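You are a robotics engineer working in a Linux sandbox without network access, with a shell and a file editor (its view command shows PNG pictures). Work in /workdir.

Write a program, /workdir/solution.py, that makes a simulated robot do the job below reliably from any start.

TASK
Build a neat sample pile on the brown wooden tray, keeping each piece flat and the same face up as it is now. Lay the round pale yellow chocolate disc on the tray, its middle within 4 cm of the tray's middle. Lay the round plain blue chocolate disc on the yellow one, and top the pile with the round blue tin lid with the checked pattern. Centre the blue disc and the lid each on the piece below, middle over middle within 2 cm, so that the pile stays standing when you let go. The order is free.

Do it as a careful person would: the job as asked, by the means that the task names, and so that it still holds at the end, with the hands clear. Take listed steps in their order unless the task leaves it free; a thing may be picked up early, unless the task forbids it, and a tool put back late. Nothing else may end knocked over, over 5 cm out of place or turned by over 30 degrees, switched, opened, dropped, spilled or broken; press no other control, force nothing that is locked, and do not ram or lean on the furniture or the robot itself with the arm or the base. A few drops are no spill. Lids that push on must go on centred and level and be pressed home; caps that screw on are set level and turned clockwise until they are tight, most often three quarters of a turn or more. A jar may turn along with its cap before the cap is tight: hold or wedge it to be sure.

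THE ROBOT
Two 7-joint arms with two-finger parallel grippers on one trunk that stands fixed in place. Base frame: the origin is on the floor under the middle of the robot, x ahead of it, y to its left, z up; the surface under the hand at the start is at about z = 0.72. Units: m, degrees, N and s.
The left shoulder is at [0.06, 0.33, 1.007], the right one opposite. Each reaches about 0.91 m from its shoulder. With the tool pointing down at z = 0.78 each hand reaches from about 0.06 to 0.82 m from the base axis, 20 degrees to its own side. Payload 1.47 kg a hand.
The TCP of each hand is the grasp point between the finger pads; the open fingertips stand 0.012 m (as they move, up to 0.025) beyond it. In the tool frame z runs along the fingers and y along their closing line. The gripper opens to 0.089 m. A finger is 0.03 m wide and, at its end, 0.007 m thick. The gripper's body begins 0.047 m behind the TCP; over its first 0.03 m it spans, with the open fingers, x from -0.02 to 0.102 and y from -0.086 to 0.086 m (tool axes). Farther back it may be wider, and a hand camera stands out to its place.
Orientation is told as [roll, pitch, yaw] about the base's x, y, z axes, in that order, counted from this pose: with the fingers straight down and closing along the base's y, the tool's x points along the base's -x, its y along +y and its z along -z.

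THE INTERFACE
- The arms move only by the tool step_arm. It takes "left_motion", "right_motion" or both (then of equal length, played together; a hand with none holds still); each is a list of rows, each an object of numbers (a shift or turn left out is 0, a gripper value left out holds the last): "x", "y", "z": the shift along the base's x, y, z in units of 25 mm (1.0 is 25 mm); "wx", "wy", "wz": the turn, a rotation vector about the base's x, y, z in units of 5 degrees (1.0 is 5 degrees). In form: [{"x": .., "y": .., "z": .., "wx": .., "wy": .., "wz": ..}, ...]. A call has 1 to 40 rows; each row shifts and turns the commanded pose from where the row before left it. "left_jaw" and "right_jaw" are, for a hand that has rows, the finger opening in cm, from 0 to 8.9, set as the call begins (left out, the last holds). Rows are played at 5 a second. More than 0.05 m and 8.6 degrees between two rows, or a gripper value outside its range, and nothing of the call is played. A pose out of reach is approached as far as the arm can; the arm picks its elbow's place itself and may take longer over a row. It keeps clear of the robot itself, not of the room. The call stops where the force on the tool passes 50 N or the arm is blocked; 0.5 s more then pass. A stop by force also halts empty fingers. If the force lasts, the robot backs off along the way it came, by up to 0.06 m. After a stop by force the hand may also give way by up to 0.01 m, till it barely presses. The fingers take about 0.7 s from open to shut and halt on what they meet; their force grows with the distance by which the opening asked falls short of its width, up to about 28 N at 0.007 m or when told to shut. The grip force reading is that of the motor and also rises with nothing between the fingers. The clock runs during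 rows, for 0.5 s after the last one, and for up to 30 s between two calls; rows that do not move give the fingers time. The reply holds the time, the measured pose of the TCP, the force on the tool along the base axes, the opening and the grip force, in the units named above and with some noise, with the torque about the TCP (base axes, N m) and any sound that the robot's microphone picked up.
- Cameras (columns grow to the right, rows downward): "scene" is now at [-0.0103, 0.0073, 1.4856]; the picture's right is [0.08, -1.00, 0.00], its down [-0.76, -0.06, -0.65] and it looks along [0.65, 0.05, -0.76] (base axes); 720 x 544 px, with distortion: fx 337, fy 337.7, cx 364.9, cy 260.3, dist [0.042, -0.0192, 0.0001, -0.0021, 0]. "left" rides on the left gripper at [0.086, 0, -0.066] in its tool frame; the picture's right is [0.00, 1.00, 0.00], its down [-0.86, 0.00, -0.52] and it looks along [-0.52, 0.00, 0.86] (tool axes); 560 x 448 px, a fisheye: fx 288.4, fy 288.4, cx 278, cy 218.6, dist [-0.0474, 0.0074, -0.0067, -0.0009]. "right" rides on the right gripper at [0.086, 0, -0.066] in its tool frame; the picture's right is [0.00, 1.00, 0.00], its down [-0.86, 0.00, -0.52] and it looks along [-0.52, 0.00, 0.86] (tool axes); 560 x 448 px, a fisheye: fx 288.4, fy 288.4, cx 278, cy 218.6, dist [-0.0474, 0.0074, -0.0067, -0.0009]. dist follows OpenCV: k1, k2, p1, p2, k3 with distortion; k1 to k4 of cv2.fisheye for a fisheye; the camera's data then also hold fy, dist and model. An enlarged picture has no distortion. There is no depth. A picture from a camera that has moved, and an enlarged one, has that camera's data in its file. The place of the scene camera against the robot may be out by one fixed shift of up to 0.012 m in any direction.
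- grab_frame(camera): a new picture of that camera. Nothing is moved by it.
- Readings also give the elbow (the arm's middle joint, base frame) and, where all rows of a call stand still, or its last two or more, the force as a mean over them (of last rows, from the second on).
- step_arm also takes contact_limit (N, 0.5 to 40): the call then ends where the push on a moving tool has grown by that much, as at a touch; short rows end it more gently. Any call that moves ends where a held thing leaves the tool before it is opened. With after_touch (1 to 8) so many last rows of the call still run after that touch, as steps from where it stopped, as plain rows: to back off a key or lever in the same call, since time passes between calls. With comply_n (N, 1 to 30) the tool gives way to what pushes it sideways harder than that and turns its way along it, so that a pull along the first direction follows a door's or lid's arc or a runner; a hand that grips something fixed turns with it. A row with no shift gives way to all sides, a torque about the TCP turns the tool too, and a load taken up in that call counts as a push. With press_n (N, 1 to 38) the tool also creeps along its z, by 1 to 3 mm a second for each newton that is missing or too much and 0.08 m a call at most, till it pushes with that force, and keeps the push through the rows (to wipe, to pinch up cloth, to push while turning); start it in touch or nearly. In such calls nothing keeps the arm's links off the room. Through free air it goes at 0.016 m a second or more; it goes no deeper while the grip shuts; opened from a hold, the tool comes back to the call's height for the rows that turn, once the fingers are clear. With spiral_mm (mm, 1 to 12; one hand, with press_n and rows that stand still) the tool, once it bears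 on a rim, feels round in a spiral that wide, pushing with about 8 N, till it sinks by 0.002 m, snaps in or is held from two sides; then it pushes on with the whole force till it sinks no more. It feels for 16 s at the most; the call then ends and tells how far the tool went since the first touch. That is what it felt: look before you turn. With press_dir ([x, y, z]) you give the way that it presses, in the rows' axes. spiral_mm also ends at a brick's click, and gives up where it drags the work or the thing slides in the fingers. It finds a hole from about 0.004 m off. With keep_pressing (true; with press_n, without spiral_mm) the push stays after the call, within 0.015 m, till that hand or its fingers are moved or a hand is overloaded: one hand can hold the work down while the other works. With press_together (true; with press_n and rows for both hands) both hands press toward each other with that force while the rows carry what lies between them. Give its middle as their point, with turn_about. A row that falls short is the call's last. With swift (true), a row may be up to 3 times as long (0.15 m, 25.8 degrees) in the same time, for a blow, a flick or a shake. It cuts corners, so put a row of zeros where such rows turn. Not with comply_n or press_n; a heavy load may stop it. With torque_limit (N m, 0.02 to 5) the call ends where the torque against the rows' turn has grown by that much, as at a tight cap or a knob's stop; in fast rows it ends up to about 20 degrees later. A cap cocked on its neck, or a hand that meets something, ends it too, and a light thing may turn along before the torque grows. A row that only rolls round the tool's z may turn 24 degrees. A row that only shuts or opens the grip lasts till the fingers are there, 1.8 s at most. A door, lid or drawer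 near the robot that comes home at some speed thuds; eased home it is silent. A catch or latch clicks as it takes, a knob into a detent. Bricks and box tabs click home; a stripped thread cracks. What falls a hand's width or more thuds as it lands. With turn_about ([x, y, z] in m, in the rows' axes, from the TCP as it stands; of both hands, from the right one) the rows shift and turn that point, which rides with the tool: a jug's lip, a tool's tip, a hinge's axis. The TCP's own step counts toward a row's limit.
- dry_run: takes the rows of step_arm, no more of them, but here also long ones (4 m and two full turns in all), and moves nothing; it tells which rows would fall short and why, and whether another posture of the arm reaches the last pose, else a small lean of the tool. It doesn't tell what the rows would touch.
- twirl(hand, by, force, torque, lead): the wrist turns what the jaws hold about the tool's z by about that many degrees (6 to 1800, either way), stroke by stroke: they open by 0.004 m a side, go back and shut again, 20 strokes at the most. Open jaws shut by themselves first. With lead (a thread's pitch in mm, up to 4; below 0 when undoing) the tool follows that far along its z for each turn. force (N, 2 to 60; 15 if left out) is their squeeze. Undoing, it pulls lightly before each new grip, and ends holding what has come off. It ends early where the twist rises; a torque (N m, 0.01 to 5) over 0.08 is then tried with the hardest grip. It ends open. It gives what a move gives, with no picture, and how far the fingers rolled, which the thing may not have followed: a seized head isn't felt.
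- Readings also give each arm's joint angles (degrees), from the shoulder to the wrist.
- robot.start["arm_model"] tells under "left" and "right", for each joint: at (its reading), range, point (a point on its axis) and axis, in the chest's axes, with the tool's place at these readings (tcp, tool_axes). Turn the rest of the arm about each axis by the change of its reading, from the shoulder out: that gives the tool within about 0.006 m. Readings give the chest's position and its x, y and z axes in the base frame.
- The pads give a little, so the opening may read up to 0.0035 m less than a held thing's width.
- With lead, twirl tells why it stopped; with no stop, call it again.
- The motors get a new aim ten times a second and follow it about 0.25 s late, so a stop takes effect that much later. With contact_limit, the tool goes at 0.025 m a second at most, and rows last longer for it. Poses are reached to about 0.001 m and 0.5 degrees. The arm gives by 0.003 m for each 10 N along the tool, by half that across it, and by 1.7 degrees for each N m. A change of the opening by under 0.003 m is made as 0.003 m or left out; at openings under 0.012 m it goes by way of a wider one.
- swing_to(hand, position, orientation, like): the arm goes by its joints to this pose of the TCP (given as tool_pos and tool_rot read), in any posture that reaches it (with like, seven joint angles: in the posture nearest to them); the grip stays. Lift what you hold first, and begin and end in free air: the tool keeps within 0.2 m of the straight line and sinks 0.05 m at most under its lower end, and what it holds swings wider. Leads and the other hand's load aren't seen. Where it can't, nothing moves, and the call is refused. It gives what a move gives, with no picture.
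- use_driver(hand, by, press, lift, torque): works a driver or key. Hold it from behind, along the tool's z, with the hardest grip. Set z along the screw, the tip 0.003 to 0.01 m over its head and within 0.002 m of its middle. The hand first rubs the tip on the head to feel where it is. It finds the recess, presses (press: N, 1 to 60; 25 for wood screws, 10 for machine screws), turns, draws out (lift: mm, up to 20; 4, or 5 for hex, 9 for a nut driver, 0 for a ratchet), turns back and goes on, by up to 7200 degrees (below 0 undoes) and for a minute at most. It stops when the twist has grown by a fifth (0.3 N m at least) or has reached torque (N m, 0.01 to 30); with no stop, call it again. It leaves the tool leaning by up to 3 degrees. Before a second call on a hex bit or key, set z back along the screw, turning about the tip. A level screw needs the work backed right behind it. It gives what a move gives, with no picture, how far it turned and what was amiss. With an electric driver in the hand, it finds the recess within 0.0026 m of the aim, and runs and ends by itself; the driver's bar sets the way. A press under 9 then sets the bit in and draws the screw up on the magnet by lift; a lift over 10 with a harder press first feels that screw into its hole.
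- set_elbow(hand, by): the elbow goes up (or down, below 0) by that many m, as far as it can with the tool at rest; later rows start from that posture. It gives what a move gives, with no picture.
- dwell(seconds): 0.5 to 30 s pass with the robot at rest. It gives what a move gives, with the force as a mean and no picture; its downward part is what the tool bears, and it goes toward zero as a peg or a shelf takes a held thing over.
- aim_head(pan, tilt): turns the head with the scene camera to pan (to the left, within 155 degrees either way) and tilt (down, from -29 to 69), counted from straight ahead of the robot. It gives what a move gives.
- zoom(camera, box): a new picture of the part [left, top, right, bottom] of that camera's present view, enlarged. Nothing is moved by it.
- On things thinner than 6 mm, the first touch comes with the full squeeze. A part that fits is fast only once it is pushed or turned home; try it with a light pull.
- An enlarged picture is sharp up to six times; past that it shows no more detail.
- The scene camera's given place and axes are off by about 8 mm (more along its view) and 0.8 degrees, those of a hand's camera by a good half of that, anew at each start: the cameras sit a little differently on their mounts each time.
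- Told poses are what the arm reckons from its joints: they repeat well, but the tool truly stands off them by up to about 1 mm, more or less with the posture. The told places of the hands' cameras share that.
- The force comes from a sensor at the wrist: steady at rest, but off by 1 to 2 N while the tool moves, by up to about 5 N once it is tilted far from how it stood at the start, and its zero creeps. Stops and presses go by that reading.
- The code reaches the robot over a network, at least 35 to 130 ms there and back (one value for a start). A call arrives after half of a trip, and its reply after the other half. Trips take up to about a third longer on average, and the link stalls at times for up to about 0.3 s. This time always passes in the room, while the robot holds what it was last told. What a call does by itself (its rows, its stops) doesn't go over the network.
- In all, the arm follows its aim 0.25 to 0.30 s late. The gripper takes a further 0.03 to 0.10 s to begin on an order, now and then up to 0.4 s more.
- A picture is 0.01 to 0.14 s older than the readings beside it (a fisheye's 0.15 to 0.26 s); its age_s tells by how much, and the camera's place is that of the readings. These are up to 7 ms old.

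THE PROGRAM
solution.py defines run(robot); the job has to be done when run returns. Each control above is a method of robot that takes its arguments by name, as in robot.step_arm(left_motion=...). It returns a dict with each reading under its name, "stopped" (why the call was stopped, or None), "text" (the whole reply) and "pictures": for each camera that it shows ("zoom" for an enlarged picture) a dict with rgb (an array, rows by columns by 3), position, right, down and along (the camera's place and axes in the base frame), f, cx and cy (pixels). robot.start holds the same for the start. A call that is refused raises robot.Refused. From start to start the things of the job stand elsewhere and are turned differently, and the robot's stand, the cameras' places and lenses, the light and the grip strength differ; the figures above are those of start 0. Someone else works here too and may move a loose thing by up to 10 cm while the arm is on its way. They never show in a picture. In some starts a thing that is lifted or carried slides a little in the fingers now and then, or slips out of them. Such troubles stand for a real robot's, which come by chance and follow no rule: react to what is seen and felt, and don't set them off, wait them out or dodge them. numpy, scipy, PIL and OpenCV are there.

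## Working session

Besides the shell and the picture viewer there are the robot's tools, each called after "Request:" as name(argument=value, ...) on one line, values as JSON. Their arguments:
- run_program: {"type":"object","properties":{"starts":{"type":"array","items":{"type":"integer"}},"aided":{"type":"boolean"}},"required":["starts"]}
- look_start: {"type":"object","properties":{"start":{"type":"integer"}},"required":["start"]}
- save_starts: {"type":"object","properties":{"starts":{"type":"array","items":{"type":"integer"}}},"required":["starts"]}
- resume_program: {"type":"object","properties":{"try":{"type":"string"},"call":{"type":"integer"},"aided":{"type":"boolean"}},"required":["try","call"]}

Start 0 reads:
t: 0.0
left_tool_pos: [0.4476, 0.118, 0.974]
left_tool_rot: [0.0, 0.0, 0.0]
left_contact_force: [0.0, 0.0, 0.0]
left_torque: [0.0, 0.0, 0.0]
left_opening: 0.089
left_finger_force: 0.0
left_joint angles: [34.1, -5.5, -5.2, 121.9, -0.6, 63.6, -150.9]
left_elbow: [0.0829, 0.32, 1.3039]
right_tool_pos: [0.5002, -0.2342, 1.0054]
right_tool_rot: [-0.1, 0.0, -0.1]
right_contact_force: [0.0, 0.0, 0.0]
right_torque: [0.0, 0.0, 0.0]
right_opening: 0.089
right_finger_force: 0.0
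right_joint angles: [99.2, -27.8, -74.3, 114.6, -27.7, 75.3, -145.6]
right_elbow: [0.1291, -0.4441, 1.273]
chest position: [-0.0001, -0.0001, 1.007]
chest axes: [[1.0, -0.0005, 0.0], [0.0005, 1.0, 0.0], [0.0, 0.0, 1.0]]
head pan, tilt: [4.5, 49.6]
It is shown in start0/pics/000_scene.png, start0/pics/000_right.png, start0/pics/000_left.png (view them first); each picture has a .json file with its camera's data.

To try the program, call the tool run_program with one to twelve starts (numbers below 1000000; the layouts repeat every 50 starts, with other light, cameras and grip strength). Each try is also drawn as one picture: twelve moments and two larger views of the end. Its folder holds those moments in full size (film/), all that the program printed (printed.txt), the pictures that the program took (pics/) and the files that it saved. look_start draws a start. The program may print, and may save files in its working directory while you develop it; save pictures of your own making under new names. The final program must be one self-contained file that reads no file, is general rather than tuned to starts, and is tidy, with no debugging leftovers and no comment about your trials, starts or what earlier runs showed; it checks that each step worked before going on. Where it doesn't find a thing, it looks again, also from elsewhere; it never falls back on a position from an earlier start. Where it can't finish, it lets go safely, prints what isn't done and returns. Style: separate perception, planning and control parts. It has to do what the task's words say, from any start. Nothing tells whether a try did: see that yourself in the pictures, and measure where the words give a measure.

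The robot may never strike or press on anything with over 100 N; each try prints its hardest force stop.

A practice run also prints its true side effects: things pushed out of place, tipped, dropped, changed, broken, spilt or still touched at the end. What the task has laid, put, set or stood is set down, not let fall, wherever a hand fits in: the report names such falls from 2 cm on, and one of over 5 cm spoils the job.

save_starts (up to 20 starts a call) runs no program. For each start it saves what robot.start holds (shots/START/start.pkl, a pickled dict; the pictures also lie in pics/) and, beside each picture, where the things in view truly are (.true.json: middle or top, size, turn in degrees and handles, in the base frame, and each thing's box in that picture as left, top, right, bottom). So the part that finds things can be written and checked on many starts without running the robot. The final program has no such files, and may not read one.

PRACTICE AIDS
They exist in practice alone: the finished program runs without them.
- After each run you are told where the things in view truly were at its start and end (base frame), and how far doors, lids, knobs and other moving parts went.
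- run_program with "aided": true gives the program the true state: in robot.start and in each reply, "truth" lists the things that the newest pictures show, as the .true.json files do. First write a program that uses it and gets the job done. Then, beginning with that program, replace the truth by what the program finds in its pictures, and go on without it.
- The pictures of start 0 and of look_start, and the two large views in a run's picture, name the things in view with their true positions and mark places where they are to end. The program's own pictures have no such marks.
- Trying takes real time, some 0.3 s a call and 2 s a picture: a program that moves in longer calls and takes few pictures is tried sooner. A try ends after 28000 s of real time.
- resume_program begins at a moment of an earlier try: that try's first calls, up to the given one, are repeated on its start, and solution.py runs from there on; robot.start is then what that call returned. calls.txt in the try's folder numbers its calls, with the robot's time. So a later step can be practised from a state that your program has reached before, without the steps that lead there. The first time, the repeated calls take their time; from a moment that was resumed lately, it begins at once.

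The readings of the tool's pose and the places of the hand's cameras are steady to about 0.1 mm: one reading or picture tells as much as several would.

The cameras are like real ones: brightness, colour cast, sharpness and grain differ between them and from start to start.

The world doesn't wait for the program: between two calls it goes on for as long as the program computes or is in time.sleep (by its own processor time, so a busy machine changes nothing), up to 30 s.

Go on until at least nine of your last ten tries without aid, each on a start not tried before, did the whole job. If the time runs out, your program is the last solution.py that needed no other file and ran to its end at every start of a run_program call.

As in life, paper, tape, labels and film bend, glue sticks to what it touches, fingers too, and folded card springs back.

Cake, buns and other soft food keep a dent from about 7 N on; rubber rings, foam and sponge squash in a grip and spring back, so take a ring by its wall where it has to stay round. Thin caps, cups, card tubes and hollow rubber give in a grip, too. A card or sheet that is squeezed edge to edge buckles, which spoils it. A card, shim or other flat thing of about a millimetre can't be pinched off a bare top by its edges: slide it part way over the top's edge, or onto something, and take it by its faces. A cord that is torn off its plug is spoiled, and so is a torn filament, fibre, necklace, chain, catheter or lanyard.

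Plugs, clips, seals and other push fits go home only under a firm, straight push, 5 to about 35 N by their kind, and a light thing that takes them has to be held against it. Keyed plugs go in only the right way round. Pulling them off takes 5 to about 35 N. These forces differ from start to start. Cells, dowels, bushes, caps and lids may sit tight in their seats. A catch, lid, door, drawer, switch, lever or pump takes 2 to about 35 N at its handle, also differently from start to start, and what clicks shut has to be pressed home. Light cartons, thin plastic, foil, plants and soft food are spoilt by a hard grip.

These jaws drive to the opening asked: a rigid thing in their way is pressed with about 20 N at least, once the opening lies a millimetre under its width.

```bash
cd /workdir; ls -laR . | head -50; cat start0/pics/*.json; nproc; python3 -c "import cv2, scipy, numpy; print(cv2.__version__, scipy.__version__, numpy.__version__)"; pip list 2>/dev/null
```

```text
.:
total 16
drwxr-xr-x  4 agent agent 4096 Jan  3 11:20 .
drwxr-xr-x 22 root  root  4096 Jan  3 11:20 ..
drwxr-xr-x  2 agent agent 4096 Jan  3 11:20 pics
drwxr-xr-x  3 agent agent 4096 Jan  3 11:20 start0

./pics:
total 8
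drwxr-xr-x 2 agent agent 4096 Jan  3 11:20 .
drwxr-xr-x 4 agent agent 4096 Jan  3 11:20 ..

./start0:
total 12
drwxr-xr-x 3 agent agent 4096 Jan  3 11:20 .
drwxr-xr-x 4 agent agent 4096 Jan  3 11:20 ..
drwxr-xr-x 2 agent agent 4096 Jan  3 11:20 pics

./start0/pics:
total 1192
drwxr-xr-x 2 agent agent   4096 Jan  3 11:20 .
drwxr-xr-x 3 agent agent   4096 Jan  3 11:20 ..
-rw-r--r-- 1 agent agent    275 Jan  1  1970 000_left.json
-rw-r--r-- 1 agent agent 304343 Jan  1  1970 000_left.png
-rw-r--r-- 1 agent agent    271 Jan  1  1970 000_right.json
-rw-r--r-- 1 agent agent 364921 Jan  1  1970 000_right.png
-rw-r--r-- 1 agent agent    277 Jan  1  1970 000_scene.json
-rw-r--r-- 1 agent agent 524071 Jan  1  1970 000_scene.png
{"position": [0.3619, 0.1198, 1.0397], "right": [-0.0001, 1.0, -0.0006], "down": [0.8561, 0.0004, 0.5168], "along": [0.5168, -0.0004, -0.8561], "f": 288.4, "cx": 278.0, "cy": 218.6, "fy": 288.4, "dist": [-0.0474, 0.0074, -0.0067, -0.0009], "model": "fisheye", "age_s": 0.235}{"position": [0.4134, -0.234, 1.0716], "right": [0.0011, 1.0, -0.0018], "down": [0.8561, 0.0, 0.5168], "along": [0.5168, -0.0021, -0.8561], "f": 288.4, "cx": 278.0, "cy": 218.6, "fy": 288.4, "dist": [-0.0474, 0.0074, -0.0067, -0.0009], "model": "fisheye", "age_s": 0.244}{"position": [-0.0103, 0.0073, 1.4856], "right": [0.0783, -0.9969, 0.0], "down": [-0.7588, -0.0596, -0.6486], "along": [0.6466, 0.0508, -0.7611], "f": 337.0, "cx": 364.9, "cy": 260.3, "fy": 337.7, "dist": [0.042, -0.0192, 0.0001, -0.0021, 0], "model": "radial", "age_s": 0.044}2
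4.12.0 1.16.1 2.3.5
```

View /workdir/start0/pics/000_scene.png

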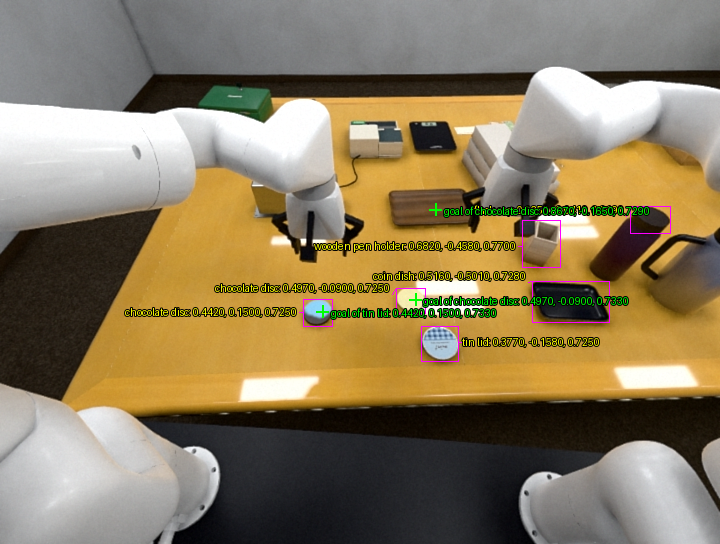

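View /workdir/start0/pics/000_right.png

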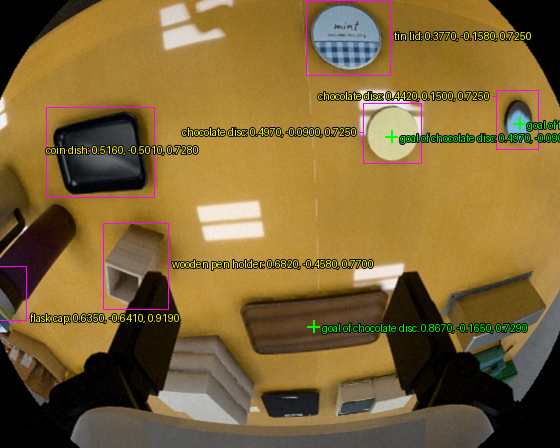

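View /workdir/start0/pics/000_left.png

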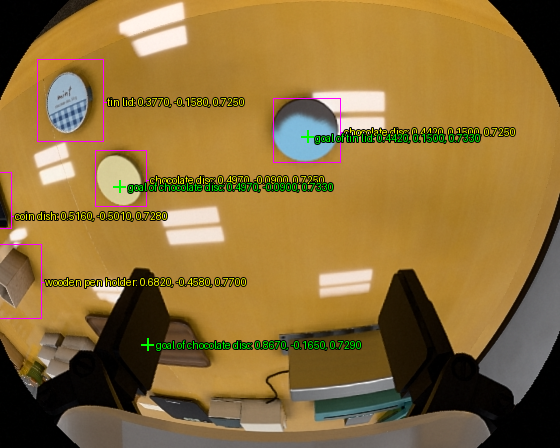

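Request:
save_starts(starts=[0,1,2,3,4,5,6,7,8,9,10,11,12,13,14,15,16,17,18,19])

```text
shots/0: start.pkl, pics/000_scene.true.json, pics/000_right.true.json, pics/000_left.true.json
shots/1: start.pkl, pics/000_scene.true.json, pics/000_right.true.json, pics/000_left.true.json
shots/2: start.pkl, pics/000_scene.true.json, pics/000_right.true.json, pics/000_left.true.json
shots/3: start.pkl, pics/000_scene.true.json, pics/000_right.true.json, pics/000_left.true.json
shots/4: start.pkl, pics/000_scene.true.json, pics/000_right.true.json, pics/000_left.true.json
shots/5: start.pkl, pics/000_scene.true.json, pics/000_right.true.json, pics/000_left.true.json
shots/6: start.pkl, pics/000_scene.true.json, pics/000_right.true.json, pics/000_left.true.json
shots/7: start.pkl, pics/000_scene.true.json, pics/000_right.true.json, pics/000_left.true.json
shots/8: start.pkl, pics/000_scene.true.json, pics/000_right.true.json, pics/000_left.true.json
shots/9: start.pkl, pics/000_scene.true.json, pics/000_right.true.json, pics/000_left.true.json
shots/10: start.pkl, pics/000_scene.true.json, pics/000_right.true.json, pics/000_left.true.json
shots/11: start.pkl, pics/000_scene.true.json, pics/000_right.true.json, pics/000_left.true.json
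shots/12: start.pkl, pics/000_scene.true.json, pics/000_right.true.json, pics/000_left.true.json
shots/13: start.pkl, pics/000_scene.true.json, pics/000_right.true.json, pics/000_left.true.json
shots/14: start.pkl, pics/000_scene.true.json, pics/000_right.true.json, pics/000_left.true.json
shots/15: start.pkl, pics/000_scene.true.json, pics/000_right.true.json, pics/000_left.true.json
shots/16: start.pkl, pics/000_scene.true.json, pics/000_right.true.json, pics/000_left.true.json
shots/17: start.pkl, pics/000_scene.true.json, pics/000_right.true.json, pics/000_left.true.json
shots/18: start.pkl, pics/000_scene.true.json, pics/000_right.true.json, pics/000_left.true.json
shots/19: start.pkl, pics/000_scene.true.json, pics/000_right.true.json, pics/000_left.true.json
```

```bash
cd /workdir; ls shots/0 shots/0/pics; cat shots/0/pics/000_scene.true.json; echo; python3 -c "
import pickle
d=pickle.load(open('shots/0/start.pkl','rb'))
for k,v in d.items():
    if k=='pictures':
        for c,p in v.items(): print(c,{a:(b if a!='rgb' else b.shape) for a,b in p.items()})
    else: print(k,':',v)
"
```

```text
shots/0:
pics
start.pkl

shots/0/pics:
000_left.json
000_left.png
000_left.true.json
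000_right.json
000_right.png
000_right.true.json
000_scene.json
000_scene.png
000_scene.true.json
{"time_s": 0.0, "things": [{"name": "chocolate disc", "centre": [0.497, -0.09, 0.725], "size": [0.073, 0.073, 0.01], "yaw": -34.0, "tilt": 0, "foot_top_z": [0.72, 0.73], "box": [396, 288, 425, 313]}, {"name": "walnut tray", "top": [0.867, -0.165, 0.729], "size": [0.15, 0.25], "yaw": -173.0}, {"name": "chocolate disc", "centre": [0.442, 0.15, 0.725], "size": [0.073, 0.073, 0.01], "yaw": 170.0, "tilt": 0, "foot_top_z": [0.72, 0.73], "box": [303, 299, 332, 326]}, {"name": "tin lid", "centre": [0.377, -0.158, 0.725], "size": [0.087, 0.087, 0.01], "yaw": 96.0, "tilt": 0, "foot_top_z": [0.72, 0.73], "box": [421, 326, 458, 361]}, {"name": "wooden pen holder", "centre": [0.682, -0.458, 0.77], "size": [0.06, 0.075, 0.1], "yaw": 70.0, "tilt": 0, "foot_top_z": [0.72, 0.82], "box": [522, 220, 560, 267]}, {"name": "coin dish", "centre": [0.516, -0.501, 0.728], "size": [0.17, 0.115, 0.016], "yaw": 91.0, "tilt": 0, "foot_top_z": [0.72, 0.736], "box": [532, 281, 609, 322]}, {"name": "flask cap", "centre": [0.635, -0.641, 0.919], "size": [0.07, 0.07, 0.024], "yaw": 96.0, "tilt": 0, "foot_top_z": [0.907, 0.931], "box": [630, 206, 670, 233]}]}
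stopped : None
text : t: 0.0
left_tool_pos: [0.4476, 0.118, 0.974]
left_tool_rot: [0.0, 0.0, 0.0]
left_contact_force: [0.0, 0.0, 0.0]
left_torque: [0.0, 0.0, 0.0]
left_opening: 0.089
left_finger_force: 0.0
left_joint angles: [34.1, -5.5, -5.2, 121.9, -0.6, 63.6, -150.9]
left_elbow: [0.0829, 0.32, 1.3039]
right_tool_pos: [0.5002, -0.2342, 1.0054]
right_tool_rot: [-0.1, 0.0, -0.1]
right_contact_force: [0.0, 0.0, 0.0]
right_torque: [0.0, 0.0, 0.0]
right_opening: 0.089
right_finger_force: 0.0
right_joint angles: [99.2, -27.8, -74.3, 114.6, -27.7, 75.3, -145.6]
right_elbow: [0.1291, -0.4441, 1.273]
chest position: [-0.0001, -0.0001, 1.007]
chest axes: [[1.0, -0.0005, 0.0], [0.0005, 1.0, 0.0], [0.0, 0.0, 1.0]]
head pan, tilt: [4.5, 49.6]
t : 0.0
left_tool_pos : [0.4476, 0.118, 0.974]
left_tool_rot : [0.0, 0.0, 0.0]
left_contact_force : [0.0, 0.0, 0.0]
left_torque : [0.0, 0.0, 0.0]
left_opening : 0.089
left_finger_force : 0.0
left_joint angles : [34.1, -5.5, -5.2, 121.9, -0.6, 63.6, -150.9]
left_elbow : [0.0829, 0.32, 1.3039]
right_tool_pos : [0.5002, -0.2342, 1.0054]
right_tool_rot : [-0.1, 0.0, -0.1]
right_contact_force : [0.0, 0.0, 0.0]
right_torque : [0.0, 0.0, 0.0]
right_opening : 0.089
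right_finger_force : 0.0
right_joint angles : [99.2, -27.8, -74.3, 114.6, -27.7, 75.3, -145.6]
right_elbow : [0.1291, -0.4441, 1.273]
chest position : [-0.0001, -0.0001, 1.007]
chest axes : [[1.0, -0.0005, 0.0], [0.0005, 1.0, 0.0], [0.0, 0.0, 1.0]]
head pan, tilt : [4.5, 49.6]
scene {'position': array([-0.0103,  0.0073,  1.4856]), 'right': array([ 0.0783, -0.9969,  0.    ]), 'down': array([-0.7588, -0.0596, -0.6486]), 'along': array([ 0.6466,  0.0508, -0.7611]), 'f': 337.0, 'cx': 364.9, 'cy': 260.3, 'fy': 337.7, 'dist': array([ 0.042 , -0.0192,  0.0001, -0.0021,  0.    ]), 'model': 'radial', 'age_s': 0.044, 'rgb': (544, 720, 3)}
right {'position': array([ 0.4134, -0.234 ,  1.0716]), 'right': array([ 0.0011,  1.    , -0.0018]), 'down': array([0.8561, 0.    , 0.5168]), 'along': array([ 0.5168, -0.0021, -0.8561]), 'f': 288.4, 'cx': 278.0, 'cy': 218.6, 'fy': 288.4, 'dist': array([-0.0474,  0.0074, -0.0067, -0.0009]), 'model': 'fisheye', 'age_s': 0.244, 'rgb': (448, 560, 3)}
left {'position': array([0.3619, 0.1198, 1.0397]), 'right': array([-1.e-04,  1.e+00, -6.e-04]), 'down': array([8.561e-01, 4.000e-04, 5.168e-01]), 'along': array([ 5.168e-01, -4.000e-04, -8.561e-01]), 'f': 288.4, 'cx': 278.0, 'cy': 218.6, 'fy': 288.4, 'dist': array([-0.0474,  0.0074, -0.0067, -0.0009]), 'model': 'fisheye', 'age_s': 0.235, 'rgb': (448, 560, 3)}
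arm_model : {'left': {'at': [34.1, -5.48, -5.25, 121.89, -0.58, 63.58, -150.85], 'range': [[-175.0, 175.0], [-116.0, 118.0], [-175.0, 175.0], [-3.0, 181.0], [-175.0, 175.0], [-95.0, 178.0], [-175.0, 175.0]], 'point': [[0.06, 0.33, 0.0], [0.06, 0.33, 0.0], [0.0368, 0.3457, 0.2917], [0.0826, 0.3205, 0.2967], [0.381, 0.1551, 0.2136], [0.381, 0.1551, 0.2136], [0.4474, 0.1182, 0.1166]], 'axis': [[0.0, 0.0, -1.0], [0.5606, 0.8281, 0.0], [0.0791, -0.0536, -0.9954], [0.4828, 0.8757, -0.0087], [-0.7823, 0.4358, 0.4451], [0.4868, 0.8735, 0.0003], [0.0, -0.0003, 1.0]], 'slides': [False, False, False, False, False, False, False], 'tcp': [0.4474, 0.1182, -0.0332], 'tool_axes': [[-1.0, -0.0003, 0.0], [-0.0003, 1.0, 0.0003], [0.0, 0.0003, -1.0]]}, 'right': {'at': [99.18, -27.76, -74.27, 114.65, -27.66, 75.29, -145.55], 'range': [[-175.0, 175.0], [-116.0, 118.0], [-175.0, 175.0], [-3.0, 181.0], [-175.0, 175.0], [-95.0, 178.0], [-175.0, 175.0]], 'point': [[0.06, -0.33, 0.0], [0.06, -0.33, 0.0], [0.0818, -0.4647, 0.2593], [0.1296, -0.4442, 0.2659], [0.4376, -0.2768, 0.2452], [0.4376, -0.2768, 0.2452], [0.5003, -0.234, 0.1482]], 'axis': [[0.0, 0.0, 1.0], [-0.9872, -0.1595, 0.0], [0.0743, -0.4598, 0.8849], [-0.4034, 0.7977, 0.4483], [0.7979, 0.5465, -0.2543], [-0.5652, 0.8249, -0.0008], [0.0001, -0.0009, -1.0]], 'slides': [False, False, False, False, False, False, False], 'tcp': [0.5004, -0.2341, -0.0016], 'tool_axes': [[-1.0, 0.0005, -0.0001], [0.0005, 1.0, -0.0009], [0.0001, -0.0009, -1.0]]}}
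```

Request:
save_starts(starts=[20,21,22,23,24,25,26,27,28,29])

```text
shots/20: start.pkl, pics/000_scene.true.json, pics/000_right.true.json, pics/000_left.true.json
shots/21: start.pkl, pics/000_scene.true.json, pics/000_right.true.json, pics/000_left.true.json
shots/22: start.pkl, pics/000_scene.true.json, pics/000_right.true.json, pics/000_left.true.json
shots/23: start.pkl, pics/000_scene.true.json, pics/000_right.true.json, pics/000_left.true.json
shots/24: start.pkl, pics/000_scene.true.json, pics/000_right.true.json, pics/000_left.true.json
shots/25: start.pkl, pics/000_scene.true.json, pics/000_right.true.json, pics/000_left.true.json
shots/26: start.pkl, pics/000_scene.true.json, pics/000_right.true.json, pics/000_left.true.json
shots/27: start.pkl, pics/000_scene.true.json, pics/000_right.true.json, pics/000_left.true.json
shots/28: start.pkl, pics/000_scene.true.json, pics/000_right.true.json, pics/000_left.true.json
shots/29: start.pkl, pics/000_scene.true.json, pics/000_right.true.json, pics/000_left.true.json
```

```bash
cd /workdir; cat > summ.py <<'E'
import json,glob,pickle,os,sys
for s in sorted(int(x) for x in os.listdir('shots')):
    th={}
    for c in ('scene','left','right'):
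        for t in json.load(open(f'shots/{s}/pics/000_{c}.true.json'))['things']:
            p=t.get('centre',t.get('top'))
            th[(t['name'],tuple(p))]=t
    d=pickle.load(open(f'shots/{s}/start.pkl','rb'))
    print(s,d['left_tool_pos'],d['right_tool_pos'],d['head pan, tilt'], d['chest position'])
    for (n,p),t in sorted(th.items()):
        print('    ',n,p,t['size'],t['yaw'],t.get('tilt'))
E
python3 summ.py
```

```text
0 [0.4476, 0.118, 0.974] [0.5002, -0.2342, 1.0054] [4.5, 49.6] [-0.0001, -0.0001, 1.007]
     chocolate disc (0.442, 0.15, 0.725) [0.073, 0.073, 0.01] 170.0 0
     chocolate disc (0.497, -0.09, 0.725) [0.073, 0.073, 0.01] -34.0 0
     coin dish (0.516, -0.501, 0.728) [0.17, 0.115, 0.016] 91.0 0
     flask cap (0.635, -0.641, 0.919) [0.07, 0.07, 0.024] 96.0 0
     tin lid (0.377, -0.158, 0.725) [0.087, 0.087, 0.01] 96.0 0
     walnut tray (0.867, -0.165, 0.729) [0.15, 0.25] -173.0 None
     wooden pen holder (0.682, -0.458, 0.77) [0.06, 0.075, 0.1] 70.0 0
1 [0.4936, 0.0992, 0.9876] [0.3367, -0.2013, 0.9277] [-1.0, 49.4] [0.0001, -0.0, 1.0069]
     chocolate disc (0.411, -0.392, 0.725) [0.073, 0.073, 0.01] 82.0 0
     chocolate disc (0.746, 0.178, 0.725) [0.073, 0.073, 0.01] 37.0 0
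     coin dish (0.605, -0.411, 0.728) [0.17, 0.115, 0.016] 78.0 0
     tin lid (0.543, -0.047, 0.725) [0.087, 0.087, 0.01] 83.0 0
     walnut tray (0.785, -0.094, 0.728) [0.17, 0.27, 0.017] 108.0 0
     walnut tray (0.785, -0.094, 0.729) [0.15, 0.25] 108.0 None
2 [0.4583, 0.2734, 0.997] [0.4587, -0.0619, 0.9801] [-5.7, 54.1] [-0.0002, -0.0, 1.0071]
     chocolate disc (0.381, -0.073, 0.725) [0.073, 0.073, 0.01] -117.0 0
     chocolate disc (0.781, 0.357, 0.725) [0.073, 0.073, 0.01] -90.0 0
     coin dish (0.551, -0.209, 0.728) [0.17, 0.115, 0.016] 82.0 0
     flask cap (0.647, -0.366, 0.919) [0.07, 0.07, 0.024] 87.0 0
     tea flask (0.647, -0.366, 0.822) [0.08, 0.08, 0.205] 87.0 0
     tin lid (0.465, 0.151, 0.725) [0.087, 0.087, 0.01] 87.0 0
     walnut tray (0.797, 0.044, 0.728) [0.17, 0.27, 0.017] -96.0 0
     walnut tray (0.797, 0.044, 0.729) [0.15, 0.25] -96.0 None
     wooden pen holder (0.721, -0.191, 0.77) [0.06, 0.075, 0.1] 61.0 0
3 [0.4652, 0.2612, 0.9521] [0.4796, -0.1036, 0.977] [15.6, 56.3] [-0.0001, 0.0002, 1.007]
     chocolate disc (0.561, -0.028, 0.725) [0.073, 0.073, 0.01] -9.0 0
     chocolate disc (0.572, 0.166, 0.725) [0.073, 0.073, 0.01] 20.0 0
     coin dish (0.592, -0.255, 0.728) [0.17, 0.115, 0.016] 89.0 0
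     flask cap (0.706, -0.399, 0.919) [0.07, 0.07, 0.024] 94.0 0
     tea flask (0.706, -0.399, 0.822) [0.08, 0.08, 0.205] 94.0 0
     tin lid (0.465, 0.093, 0.725) [0.087, 0.087, 0.01] 94.0 0
     walnut tray (0.808, 0.128, 0.728) [0.17, 0.27, 0.017] 85.0 0
     walnut tray (0.808, 0.128, 0.729) [0.15, 0.25] 85.0 None
     wooden pen holder (0.759, -0.217, 0.77) [0.06, 0.075, 0.1] 68.0 0
4 [0.5002, 0.4414, 1.0232] [0.4896, -0.0753, 0.9862] [-2.4, 52.8] [0.0, -0.0001, 1.007]
     chocolate disc (0.481, -0.004, 0.725) [0.073, 0.073, 0.01] 20.0 0
     chocolate disc (0.491, 0.304, 0.725) [0.073, 0.073, 0.01] -98.0 0
     coin dish (0.644, -0.233, 0.728) [0.17, 0.115, 0.016] 90.0 0
     flask cap (0.763, -0.374, 0.919) [0.07, 0.07, 0.024] 95.0 0
     tea flask (0.763, -0.374, 0.822) [0.08, 0.08, 0.205] 95.0 0
     tin lid (0.507, 0.111, 0.725) [0.087, 0.087, 0.01] 95.0 0
     walnut tray (0.818, 0.144, 0.729) [0.15, 0.25] -12.0 None
     wooden pen holder (0.81, -0.19, 0.77) [0.06, 0.075, 0.1] 69.0 0
5 [0.4186, 0.2734, 1.0234] [0.489, -0.0701, 0.9804] [2.1, 44.4] [-0.0, -0.0, 1.007]
     chocolate disc (0.397, 0.364, 0.725) [0.073, 0.073, 0.01] 134.0 0
     chocolate disc (0.562, -0.019, 0.725) [0.073, 0.073, 0.01] -16.0 0
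     coin dish (0.626, -0.202, 0.728) [0.17, 0.115, 0.016] 89.0 0
     flask cap (0.741, -0.346, 0.919) [0.07, 0.07, 0.024] 94.0 0
     tea flask (0.741, -0.346, 0.822) [0.08, 0.08, 0.205] 94.0 0
     tin lid (0.498, 0.145, 0.725) [0.087, 0.087, 0.01] 94.0 0
     walnut tray (0.868, 0.151, 0.729) [0.15, 0.25] -27.0 None
     wooden pen holder (0.793, -0.164, 0.77) [0.06, 0.075, 0.1] 68.0 0
6 [0.5465, 0.3667, 0.9239] [0.5306, -0.0631, 0.9362] [30.2, 48.6] [0.0, 0.0001, 1.0069]
     chocolate disc (0.466, -0.063, 0.725) [0.073, 0.073, 0.01] -1.0 0
     chocolate disc (0.652, 0.344, 0.725) [0.073, 0.073, 0.01] -32.0 0
     coin dish (0.583, -0.241, 0.728) [0.17, 0.115, 0.016] 78.0 0
     flask cap (0.67, -0.403, 0.919) [0.07, 0.07, 0.024] 83.0 0
     tea flask (0.67, -0.403, 0.822) [0.08, 0.08, 0.205] 83.0 0
     tin lid (0.52, 0.124, 0.725) [0.087, 0.087, 0.01] 83.0 0
     walnut tray (0.879, 0.078, 0.728) [0.17, 0.27, 0.017] -90.0 0
     walnut tray (0.879, 0.078, 0.729) [0.15, 0.25] -90.0 None
     wooden pen holder (0.754, -0.234, 0.77) [0.06, 0.075, 0.1] 57.0 0
7 [0.4985, 0.3914, 1.0226] [0.4934, -0.0609, 0.9786] [-2.0, 58.6] [-0.0, -0.0, 1.0069]
     chocolate disc (0.412, -0.211, 0.725) [0.073, 0.073, 0.01] 164.0 0
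     chocolate disc (0.633, 0.462, 0.725) [0.073, 0.073, 0.01] 69.0 0
     coin dish (0.6, -0.22, 0.728) [0.17, 0.115, 0.016] 89.0 0
     flask cap (0.714, -0.364, 0.919) [0.07, 0.07, 0.024] 94.0 0
     tea flask (0.714, -0.364, 0.822) [0.08, 0.08, 0.205] 94.0 0
     tin lid (0.471, 0.127, 0.725) [0.087, 0.087, 0.01] 94.0 0
     walnut tray (0.777, 0.067, 0.728) [0.17, 0.27, 0.017] -89.0 0
     walnut tray (0.777, 0.067, 0.729) [0.15, 0.25] -89.0 None
     wooden pen holder (0.766, -0.182, 0.77) [0.06, 0.075, 0.1] 68.0 0
8 [0.4512, 0.2856, 0.9759] [0.6199, -0.163, 0.941] [-5.6, 55.2] [-0.0002, 0.0, 1.0071]
     chocolate disc (0.479, -0.236, 0.725) [0.073, 0.073, 0.01] 117.0 0
     chocolate disc (0.753, 0.306, 0.725) [0.073, 0.073, 0.01] 4.0 0
     coin dish (0.616, -0.279, 0.728) [0.17, 0.115, 0.016] 80.0 0
     flask cap (0.708, -0.439, 0.919) [0.07, 0.07, 0.024] 85.0 0
     pot lid (0.612, -0.575, 0.938) [0.088, 0.088, 0.054] 57.0 0
     steel water pot (0.626, -0.553, 0.822) [0.177, 0.124, 0.205] 57.0 0
     tea flask (0.708, -0.439, 0.822) [0.08, 0.08, 0.205] 85.0 0
     tin lid (0.541, 0.083, 0.725) [0.087, 0.087, 0.01] 85.0 0
     walnut tray (0.779, 0.027, 0.728) [0.17, 0.27, 0.017] -85.0 0
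     walnut tray (0.779, 0.027, 0.729) [0.15, 0.25] -85.0 None
     wooden pen holder (0.787, -0.267, 0.77) [0.06, 0.075, 0.1] 59.0 0
9 [0.4131, 0.2079, 1.0194] [0.6016, -0.223, 0.9882] [3.8, 54.1] [-0.0, 0.0001, 1.007]
     chocolate disc (0.493, -0.15, 0.725) [0.073, 0.073, 0.01] 47.0 0
     chocolate disc (0.611, 0.321, 0.725) [0.073, 0.073, 0.01] 9.0 0
     coin dish (0.51, -0.329, 0.728) [0.17, 0.115, 0.016] 87.0 0
     flask cap (0.621, -0.476, 0.919) [0.07, 0.07, 0.024] 92.0 0
     pot lid (0.541, -0.623, 0.938) [0.088, 0.088, 0.054] 64.0 0
     steel water pot (0.552, -0.599, 0.822) [0.177, 0.124, 0.205] 64.0 0
     tea flask (0.621, -0.476, 0.822) [0.08, 0.08, 0.205] 92.0 0
     tin lid (0.393, 0.022, 0.725) [0.087, 0.087, 0.01] 92.0 0
     walnut tray (0.719, -0.024, 0.728) [0.17, 0.27, 0.017] 156.0 0
     walnut tray (0.719, -0.024, 0.729) [0.15, 0.25] 156.0 None
     wooden pen holder (0.678, -0.296, 0.77) [0.06, 0.075, 0.1] 66.0 0
10 [0.5743, 0.0979, 0.9302] [0.4253, -0.3914, 1.0229] [-27.7, 48.2] [-0.0, -0.0, 1.007]
     chocolate disc (0.392, -0.427, 0.725) [0.073, 0.073, 0.01] 1.0 0
     chocolate disc (0.571, 0.066, 0.725) [0.073, 0.073, 0.01] -40.0 0
     coin dish (0.559, -0.506, 0.728) [0.17, 0.115, 0.016] 81.0 0
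     flask cap (0.652, -0.664, 0.919) [0.07, 0.07, 0.024] 86.0 0
     pot lid (0.556, -0.801, 0.938) [0.088, 0.088, 0.054] 58.0 0
     tea flask (0.652, -0.664, 0.822) [0.08, 0.08, 0.205] 86.0 0
     tin lid (0.482, -0.144, 0.725) [0.087, 0.087, 0.01] 86.0 0
     walnut tray (0.774, -0.192, 0.728) [0.17, 0.27, 0.017] -170.0 0
     walnut tray (0.774, -0.192, 0.729) [0.15, 0.25] -170.0 None
     wooden pen holder (0.73, -0.492, 0.77) [0.06, 0.075, 0.1] 60.0 0
11 [0.4975, 0.3011, 0.9394] [0.4969, -0.187, 0.947] [19.2, 62.9] [-0.0001, 0.0, 1.007]
     chocolate disc (0.519, -0.14, 0.725) [0.073, 0.073, 0.01] 109.0 0
     chocolate disc (0.601, 0.326, 0.725) [0.073, 0.073, 0.01] -161.0 0
     coin dish (0.564, -0.316, 0.728) [0.17, 0.115, 0.016] 91.0 0
     flask cap (0.683, -0.456, 0.919) [0.07, 0.07, 0.024] 96.0 0
     pot lid (0.613, -0.608, 0.938) [0.088, 0.088, 0.054] 68.0 0
     steel water pot (0.623, -0.583, 0.822) [0.177, 0.124, 0.205] 68.0 0
     tea flask (0.683, -0.456, 0.822) [0.08, 0.08, 0.205] 96.0 0
     tin lid (0.425, 0.027, 0.725) [0.087, 0.087, 0.01] 96.0 0
     walnut tray (0.751, -0.038, 0.728) [0.17, 0.27, 0.017] 137.0 0
     walnut tray (0.751, -0.038, 0.729) [0.15, 0.25] 137.0 None
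     wooden pen holder (0.729, -0.273, 0.77) [0.06, 0.075, 0.1] 70.0 0
12 [0.4277, 0.3709, 0.9997] [0.629, -0.1178, 0.945] [1.6, 60.8] [-0.0, -0.0001, 1.0069]
     chocolate disc (0.437, -0.148, 0.725) [0.073, 0.073, 0.01] -178.0 0
     chocolate disc (0.527, 0.316, 0.725) [0.073, 0.073, 0.01] 111.0 0
     coin dish (0.609, -0.17, 0.728) [0.17, 0.115, 0.016] 91.0 0
     flask cap (0.73, -0.309, 0.919) [0.07, 0.07, 0.024] 96.0 0
     pot lid (0.66, -0.461, 0.938) [0.088, 0.088, 0.054] 68.0 0
     steel water pot (0.67, -0.437, 0.822) [0.177, 0.124, 0.205] 68.0 0
     tea flask (0.73, -0.309, 0.822) [0.08, 0.08, 0.205] 96.0 0
     tin lid (0.467, 0.172, 0.725) [0.087, 0.087, 0.01] 96.0 0
     walnut tray (0.713, 0.154, 0.728) [0.17, 0.27, 0.017] 84.0 0
     walnut tray (0.713, 0.154, 0.729) [0.15, 0.25] 84.0 None
     wooden pen holder (0.774, -0.125, 0.77) [0.06, 0.075, 0.1] 70.0 0
13 [0.437, 0.3074, 0.9945] [0.5572, -0.2, 0.926] [12.9, 47.0] [-0.0001, -0.0, 1.007]
     chocolate disc (0.448, -0.124, 0.725) [0.073, 0.073, 0.01] 105.0 0
     chocolate disc (0.507, 0.216, 0.725) [0.073, 0.073, 0.01] 75.0 0
     coin dish (0.642, -0.248, 0.728) [0.17, 0.115, 0.016] 92.0 0
     flask cap (0.764, -0.385, 0.919) [0.07, 0.07, 0.024] 97.0 0
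     pot lid (0.697, -0.538, 0.938) [0.088, 0.088, 0.054] 69.0 0
     steel water pot (0.707, -0.514, 0.822) [0.177, 0.124, 0.205] 69.0 0
     tea flask (0.764, -0.385, 0.822) [0.08, 0.08, 0.205] 97.0 0
     tin lid (0.495, 0.092, 0.725) [0.087, 0.087, 0.01] 97.0 0
     walnut tray (0.82, 0.145, 0.729) [0.15, 0.25] -147.0 None
     wooden pen holder (0.806, -0.201, 0.77) [0.06, 0.075, 0.1] 71.0 0
14 [0.4293, 0.1723, 0.9998] [0.4764, -0.2767, 0.9929] [0.5, 44.7] [0.0001, 0.0003, 1.0071]
     chocolate disc (0.433, 0.194, 0.725) [0.073, 0.073, 0.01] -90.0 0
     chocolate disc (0.459, -0.238, 0.725) [0.073, 0.073, 0.01] -60.0 0
     coin dish (0.612, -0.348, 0.728) [0.17, 0.115, 0.016] 91.0 0
     flask cap (0.731, -0.487, 0.919) [0.07, 0.07, 0.024] 96.0 0
     pot lid (0.662, -0.639, 0.938) [0.088, 0.088, 0.054] 68.0 0
     steel water pot (0.672, -0.615, 0.822) [0.177, 0.124, 0.205] 68.0 0
     tea flask (0.731, -0.487, 0.822) [0.08, 0.08, 0.205] 96.0 0
     tin lid (0.471, -0.005, 0.725) [0.087, 0.087, 0.01] 96.0 0
     walnut tray (0.768, -0.045, 0.729) [0.15, 0.25] -156.0 None
     wooden pen holder (0.777, -0.304, 0.77) [0.06, 0.075, 0.1] 70.0 0
15 [0.4677, 0.3105, 1.0229] [0.5431, -0.1455, 0.961] [16.2, 47.9] [-0.0002, 0.0001, 1.007]
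     chocolate disc (0.383, -0.198, 0.725) [0.073, 0.073, 0.01] -50.0 0
     chocolate disc (0.575, 0.347, 0.725) [0.073, 0.073, 0.01] -73.0 0
     coin dish (0.566, -0.262, 0.728) [0.17, 0.115, 0.016] 86.0 0
     flask cap (0.673, -0.412, 0.919) [0.07, 0.07, 0.024] 91.0 0
     pot lid (0.59, -0.557, 0.938) [0.088, 0.088, 0.054] 63.0 0
     steel water pot (0.602, -0.533, 0.822) [0.177, 0.124, 0.205] 63.0 0
     tea flask (0.673, -0.412, 0.822) [0.08, 0.08, 0.205] 91.0 0
     tin lid (0.455, 0.091, 0.725) [0.087, 0.087, 0.01] 91.0 0
     walnut tray (0.709, 0.05, 0.728) [0.17, 0.27, 0.017] -120.0 0
     walnut tray (0.709, 0.05, 0.729) [0.15, 0.25] -120.0 None
     wooden pen holder (0.734, -0.233, 0.77) [0.06, 0.075, 0.1] 65.0 0
16 [0.4941, 0.3923, 0.9964] [0.5496, -0.1516, 0.9152] [11.4, 50.7] [0.0, -0.0001, 1.0069]
     chocolate disc (0.412, -0.035, 0.725) [0.073, 0.073, 0.01] -106.0 0
     chocolate disc (0.522, 0.273, 0.725) [0.073, 0.073, 0.01] -92.0 0
     coin dish (0.58, -0.296, 0.728) [0.17, 0.115, 0.016] 80.0 0
     flask cap (0.671, -0.455, 0.919) [0.07, 0.07, 0.024] 85.0 0
     pot lid (0.574, -0.591, 0.938) [0.088, 0.088, 0.054] 57.0 0
     steel water pot (0.588, -0.569, 0.822) [0.177, 0.124, 0.205] 57.0 0
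     tea flask (0.671, -0.455, 0.822) [0.08, 0.08, 0.205] 85.0 0
     tin lid (0.507, 0.067, 0.725) [0.087, 0.087, 0.01] 85.0 0
     walnut tray (0.873, 0.1, 0.729) [0.15, 0.25] -165.0 None
     wooden pen holder (0.751, -0.284, 0.77) [0.06, 0.075, 0.1] 59.0 0
17 [0.4274, 0.1773, 1.0096] [0.556, -0.2988, 0.943] [-14.4, 45.6] [-0.0001, 0.0001, 1.0072]
     chocolate disc (0.498, -0.257, 0.725) [0.073, 0.073, 0.01] 81.0 0
     chocolate disc (0.776, 0.176, 0.725) [0.073, 0.073, 0.01] 54.0 0
     coin dish (0.655, -0.381, 0.728) [0.17, 0.115, 0.016] 88.0 0
     flask cap (0.767, -0.526, 0.919) [0.07, 0.07, 0.024] 93.0 0
     pot lid (0.689, -0.674, 0.938) [0.088, 0.088, 0.054] 65.0 0
     steel water pot (0.7, -0.65, 0.822) [0.177, 0.124, 0.205] 65.0 0
     tea flask (0.767, -0.526, 0.822) [0.08, 0.08, 0.205] 93.0 0
     tin lid (0.533, -0.031, 0.725) [0.087, 0.087, 0.01] 93.0 0
     walnut tray (0.883, -0.093, 0.728) [0.17, 0.27, 0.017] -179.0 0
     walnut tray (0.883, -0.093, 0.729) [0.15, 0.25] -179.0 None
     wooden pen holder (0.822, -0.346, 0.77) [0.06, 0.075, 0.1] 67.0 0
18 [0.4337, 0.2597, 1.0227] [0.447, -0.1202, 1.0033] [24.5, 65.0] [-0.0, -0.0, 1.0069]
     chocolate disc (0.377, -0.153, 0.725) [0.073, 0.073, 0.01] 16.0 0
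     chocolate disc (0.601, 0.388, 0.725) [0.073, 0.073, 0.01] -145.0 0
     coin dish (0.576, -0.303, 0.728) [0.17, 0.115, 0.016] 88.0 0
     flask cap (0.688, -0.449, 0.919) [0.07, 0.07, 0.024] 93.0 0
     tin lid (0.454, 0.046, 0.725) [0.087, 0.087, 0.01] 93.0 0
     walnut tray (0.803, 0.041, 0.729) [0.15, 0.25] 157.0 None
     wooden pen holder (0.743, -0.268, 0.77) [0.06, 0.075, 0.1] 67.0 0
19 [0.4133, 0.2075, 1.0232] [0.4858, -0.2208, 0.9372] [-8.1, 62.4] [-0.0, 0.0, 1.0072]
     chocolate disc (0.443, -0.142, 0.725) [0.073, 0.073, 0.01] 174.0 0
     chocolate disc (0.539, 0.159, 0.725) [0.073, 0.073, 0.01] 175.0 0
     coin dish (0.479, -0.354, 0.728) [0.17, 0.115, 0.016] 81.0 0
     flask cap (0.573, -0.512, 0.919) [0.07, 0.07, 0.024] 86.0 0
     pot lid (0.478, -0.65, 0.938) [0.088, 0.088, 0.054] 58.0 0
     steel water pot (0.492, -0.628, 0.822) [0.177, 0.124, 0.205] 58.0 0
     tea flask (0.573, -0.512, 0.822) [0.08, 0.08, 0.205] 86.0 0
     tin lid (0.399, 0.007, 0.725) [0.087, 0.087, 0.01] 86.0 0
     walnut tray (0.707, -0.074, 0.728) [0.17, 0.27, 0.017] 17.0 0
     walnut tray (0.707, -0.074, 0.729) [0.15, 0.25] 17.0 None
     wooden pen holder (0.649, -0.339, 0.77) [0.06, 0.075, 0.1] 60.0 0
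20 [0.4725, 0.433, 0.9747] [0.5139, 0.0087, 0.9193] [16.0, 51.0] [-0.0001, -0.0, 1.007]
     chocolate disc (0.6, 0.251, 0.725) [0.073, 0.073, 0.01] 90.0 0
     chocolate disc (0.672, 0.495, 0.725) [0.073, 0.073, 0.01] 15.0 0
     coin dish (0.599, -0.153, 0.728) [0.17, 0.115, 0.016] 89.0 0
     flask cap (0.714, -0.297, 0.919) [0.07, 0.07, 0.024] 94.0 0
     tea flask (0.714, -0.297, 0.822) [0.08, 0.08, 0.205] 94.0 0
     tin lid (0.471, 0.195, 0.725) [0.087, 0.087, 0.01] 94.0 0
     walnut tray (0.821, 0.247, 0.728) [0.17, 0.27, 0.017] 37.0 0
     walnut tray (0.821, 0.247, 0.729) [0.15, 0.25] 37.0 None
     wooden pen holder (0.766, -0.115, 0.77) [0.06, 0.075, 0.1] 68.0 0
21 [0.4655, 0.4256, 0.9683] [0.5264, -0.5527, 0.9531] [10.3, 40.8] [0.0, 0.0002, 1.0069]
     chocolate disc (0.597, 0.017, 0.725) [0.073, 0.073, 0.01] 33.0 0
     chocolate disc (0.605, 0.431, 0.725) [0.073, 0.073, 0.01] -119.0 0
     flask cap (0.768, -0.321, 0.919) [0.07, 0.07, 0.024] 93.0 0
     pot lid (0.692, -0.47, 0.938) [0.088, 0.088, 0.054] 65.0 0
     steel water pot (0.703, -0.446, 0.822) [0.177, 0.124, 0.205] 65.0 0
     tea flask (0.768, -0.321, 0.822) [0.08, 0.08, 0.205] 93.0 0
     tin lid (0.529, 0.172, 0.725) [0.087, 0.087, 0.01] 93.0 0
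     walnut tray (0.875, 0.198, 0.729) [0.15, 0.25] 142.0 None
     white serving dish (0.577, -0.902, 0.731) [0.13, 0.19, 0.022] 97.0 0
22 [0.5182, 0.1563, 0.9136] [0.5467, -0.2863, 0.9148] [-11.0, 58.8] [0.0002, 0.0001, 1.007]
     chocolate disc (0.492, -0.332, 0.725) [0.073, 0.073, 0.01] 157.0 0
     chocolate disc (0.71, 0.078, 0.725) [0.073, 0.073, 0.01] -79.0 0
     coin dish (0.635, -0.389, 0.728) [0.17, 0.115, 0.016] 91.0 0
     flask cap (0.754, -0.528, 0.919) [0.07, 0.07, 0.024] 96.0 0
     pot lid (0.684, -0.68, 0.938) [0.088, 0.088, 0.054] 68.0 0
     steel water pot (0.694, -0.655, 0.822) [0.177, 0.124, 0.205] 68.0 0
     tea flask (0.754, -0.528, 0.822) [0.08, 0.08, 0.205] 96.0 0
     tin lid (0.495, -0.046, 0.725) [0.087, 0.087, 0.01] 96.0 0
     walnut tray (0.746, -0.097, 0.728) [0.17, 0.27, 0.017] -66.0 0
     walnut tray (0.746, -0.097, 0.729) [0.15, 0.25] -66.0 None
     wooden pen holder (0.8, -0.345, 0.77) [0.06, 0.075, 0.1] 70.0 0
23 [0.4214, 0.1912, 1.0228] [0.5218, -0.2046, 0.9789] [-13.4, 56.1] [-0.0, 0.0001, 1.007]
     chocolate disc (0.489, -0.331, 0.725) [0.073, 0.073, 0.01] -64.0 0
     chocolate disc (0.708, 0.249, 0.725) [0.073, 0.073, 0.01] 33.0 0
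     coin dish (0.72, -0.365, 0.728) [0.17, 0.115, 0.016] 88.0 0
     flask cap (0.833, -0.511, 0.919) [0.07, 0.07, 0.024] 93.0 0
     tin lid (0.596, -0.016, 0.725) [0.087, 0.087, 0.01] 93.0 0
     walnut tray (0.846, -0.07, 0.728) [0.17, 0.27, 0.017] -161.0 0
     walnut tray (0.846, -0.07, 0.729) [0.15, 0.25] -161.0 None
     wooden pen holder (0.887, -0.329, 0.77) [0.06, 0.075, 0.1] 67.0 0
24 [0.4277, 0.177, 1.0086] [0.433, -0.1638, 1.0047] [11.6, 62.5] [-0.0001, 0.0002, 1.0071]
     chocolate disc (0.492, -0.156, 0.725) [0.073, 0.073, 0.01] 158.0 0
     chocolate disc (0.511, 0.256, 0.725) [0.073, 0.073, 0.01] -78.0 0
     coin dish (0.595, -0.305, 0.728) [0.17, 0.115, 0.016] 87.0 0
     flask cap (0.705, -0.453, 0.919) [0.07, 0.07, 0.024] 92.0 0
     tea flask (0.705, -0.453, 0.822) [0.08, 0.08, 0.205] 92.0 0
     tin lid (0.48, 0.047, 0.725) [0.087, 0.087, 0.01] 92.0 0
     walnut tray (0.73, 0.011, 0.728) [0.17, 0.27, 0.017] -133.0 0
     walnut tray (0.73, 0.011, 0.729) [0.15, 0.25] -133.0 None
     wooden pen holder (0.764, -0.273, 0.77) [0.06, 0.075, 0.1] 66.0 0
25 [0.405, 0.3245, 0.9362] [0.5254, -0.0937, 0.9547] [24.7, 43.2] [-0.0001, -0.0, 1.007]
     chocolate disc (0.436, 0.104, 0.725) [0.073, 0.073, 0.01] 88.0 0
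     chocolate disc (0.841, 0.303, 0.725) [0.073, 0.073, 0.01] 90.0 0
     coin dish (0.608, -0.164, 0.728) [0.17, 0.115, 0.016] 81.0 0
     flask cap (0.703, -0.321, 0.919) [0.07, 0.07, 0.024] 86.0 0
     pot lid (0.609, -0.459, 0.938) [0.088, 0.088, 0.054] 58.0 0
     steel water pot (0.623, -0.437, 0.822) [0.177, 0.124, 0.205] 58.0 0
     tea flask (0.703, -0.321, 0.822) [0.08, 0.08, 0.205] 86.0 0
     tin lid (0.526, 0.198, 0.725) [0.087, 0.087, 0.01] 86.0 0
     walnut tray (0.866, 0.071, 0.728) [0.17, 0.27, 0.017] -46.0 0
     walnut tray (0.866, 0.071, 0.729) [0.15, 0.25] -46.0 None
     wooden pen holder (0.778, -0.148, 0.77) [0.06, 0.075, 0.1] 60.0 0
26 [0.4879, 0.2315, 0.9267] [0.4356, -0.157, 1.0131] [-7.4, 55.2] [0.0001, 0.0001, 1.0069]
     chocolate disc (0.382, -0.149, 0.725) [0.073, 0.073, 0.01] -122.0 0
     chocolate disc (0.679, 0.212, 0.725) [0.073, 0.073, 0.01] -110.0 0
     coin dish (0.585, -0.236, 0.728) [0.17, 0.115, 0.016] 89.0 0
     flask cap (0.701, -0.379, 0.919) [0.07, 0.07, 0.024] 94.0 0
     pot lid (0.627, -0.529, 0.938) [0.088, 0.088, 0.054] 66.0 0
     tea flask (0.701, -0.379, 0.822) [0.08, 0.08, 0.205] 94.0 0
     tin lid (0.454, 0.11, 0.725) [0.087, 0.087, 0.01] 94.0 0
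     walnut tray (0.688, 0.024, 0.728) [0.17, 0.27, 0.017] -101.0 0
     walnut tray (0.688, 0.024, 0.729) [0.15, 0.25] -101.0 None
     wooden pen holder (0.751, -0.197, 0.77) [0.06, 0.075, 0.1] 68.0 0
27 [0.4092, 0.2165, 1.0227] [0.4397, -0.1448, 1.0127] [16.3, 45.3] [-0.0001, -0.0001, 1.007]
     chocolate disc (0.488, -0.19, 0.725) [0.073, 0.073, 0.01] 170.0 0
     chocolate disc (0.577, 0.297, 0.725) [0.073, 0.073, 0.01] 137.0 0
     coin dish (0.5, -0.347, 0.728) [0.17, 0.115, 0.016] 80.0 0
     flask cap (0.592, -0.506, 0.919) [0.07, 0.07, 0.024] 85.0 0
     tea flask (0.592, -0.506, 0.822) [0.08, 0.08, 0.205] 85.0 0
     tin lid (0.424, 0.016, 0.725) [0.087, 0.087, 0.01] 85.0 0
     walnut tray (0.654, 0.037, 0.728) [0.17, 0.27, 0.017] -178.0 0
     walnut tray (0.654, 0.037, 0.729) [0.15, 0.25] -178.0 None
     wooden pen holder (0.67, -0.333, 0.77) [0.06, 0.075, 0.1] 59.0 0
28 [0.5817, 0.1913, 0.9263] [0.5908, -0.2291, 0.949] [21.4, 47.4] [-0.0, 0.0001, 1.0071]
     chocolate disc (0.356, -0.153, 0.725) [0.073, 0.073, 0.01] 154.0 0
     chocolate disc (0.643, 0.22, 0.725) [0.073, 0.073, 0.01] -154.0 0
     coin dish (0.469, -0.396, 0.728) [0.17, 0.115, 0.016] 80.0 0
     flask cap (0.56, -0.555, 0.919) [0.07, 0.07, 0.024] 85.0 0
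     tea flask (0.56, -0.555, 0.822) [0.08, 0.08, 0.205] 85.0 0
     tin lid (0.396, -0.033, 0.725) [0.087, 0.087, 0.01] 85.0 0
     walnut tray (0.778, -0.013, 0.728) [0.17, 0.27, 0.017] -112.0 0
     walnut tray (0.778, -0.013, 0.729) [0.15, 0.25] -112.0 None
     wooden pen holder (0.639, -0.384, 0.77) [0.06, 0.075, 0.1] 59.0 0
29 [0.5283, 0.3623, 0.9344] [0.4953, -0.0817, 0.9138] [-11.4, 46.0] [-0.0, -0.0, 1.007]
     chocolate disc (0.505, -0.085, 0.725) [0.073, 0.073, 0.01] 50.0 0
     chocolate disc (0.58, 0.204, 0.725) [0.073, 0.073, 0.01] -133.0 0
     coin dish (0.533, -0.278, 0.728) [0.17, 0.115, 0.016] 91.0 0
     flask cap (0.654, -0.416, 0.919) [0.07, 0.07, 0.024] 96.0 0
     tea flask (0.654, -0.416, 0.822) [0.08, 0.08, 0.205] 96.0 0
     tin lid (0.389, 0.064, 0.725) [0.087, 0.087, 0.01] 96.0 0
     walnut tray (0.775, 0.14, 0.728) [0.17, 0.27, 0.017] -166.0 0
     walnut tray (0.775, 0.14, 0.729) [0.15, 0.25] -166.0 None
     wooden pen holder (0.698, -0.232, 0.77) [0.06, 0.075, 0.1] 70.0 0
```

```bash
cd /workdir; mkdir -p tmp; cat > mont.py <<'E'
import sys,cv2,numpy as np
def mont(files,out,cols=3,scale=1.0,labels=None):
    ims=[cv2.imread(f) if isinstance(f,str) else f for f in files]
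    h=max(i.shape[0] for i in ims); w=max(i.shape[1] for i in ims)
    rows=(len(ims)+cols-1)//cols
    M=np.zeros((rows*h,cols*w,3),np.uint8)
    for k,i in enumerate(ims):
        i=i.copy()
        if labels: cv2.putText(i,str(labels[k]),(5,20),0,0.6,(0,0,255),2)
        M[(k//cols)*h:(k//cols)*h+i.shape[0],(k%cols)*w:(k%cols)*w+i.shape[1]]=i
    if scale!=1: M=cv2.resize(M,None,fx=scale,fy=scale,interpolation=cv2.INTER_AREA)
    cv2.imwrite(out,M)
if __name__=='__main__':
    mont(sys.argv[4:],sys.argv[1],int(sys.argv[2]),float(sys.argv[3]),[f[-24:] for f in sys.argv[4:]])
E
python3 -c "
from mont import *
for k in range(3):
    ss=range(1+k*9,10+k*9)
    mont([f'shots/{s}/pics/000_scene.png' for s in ss],f'tmp/m{k}.png',3,0.85,list(ss))
"
```

```text
(no output)
```

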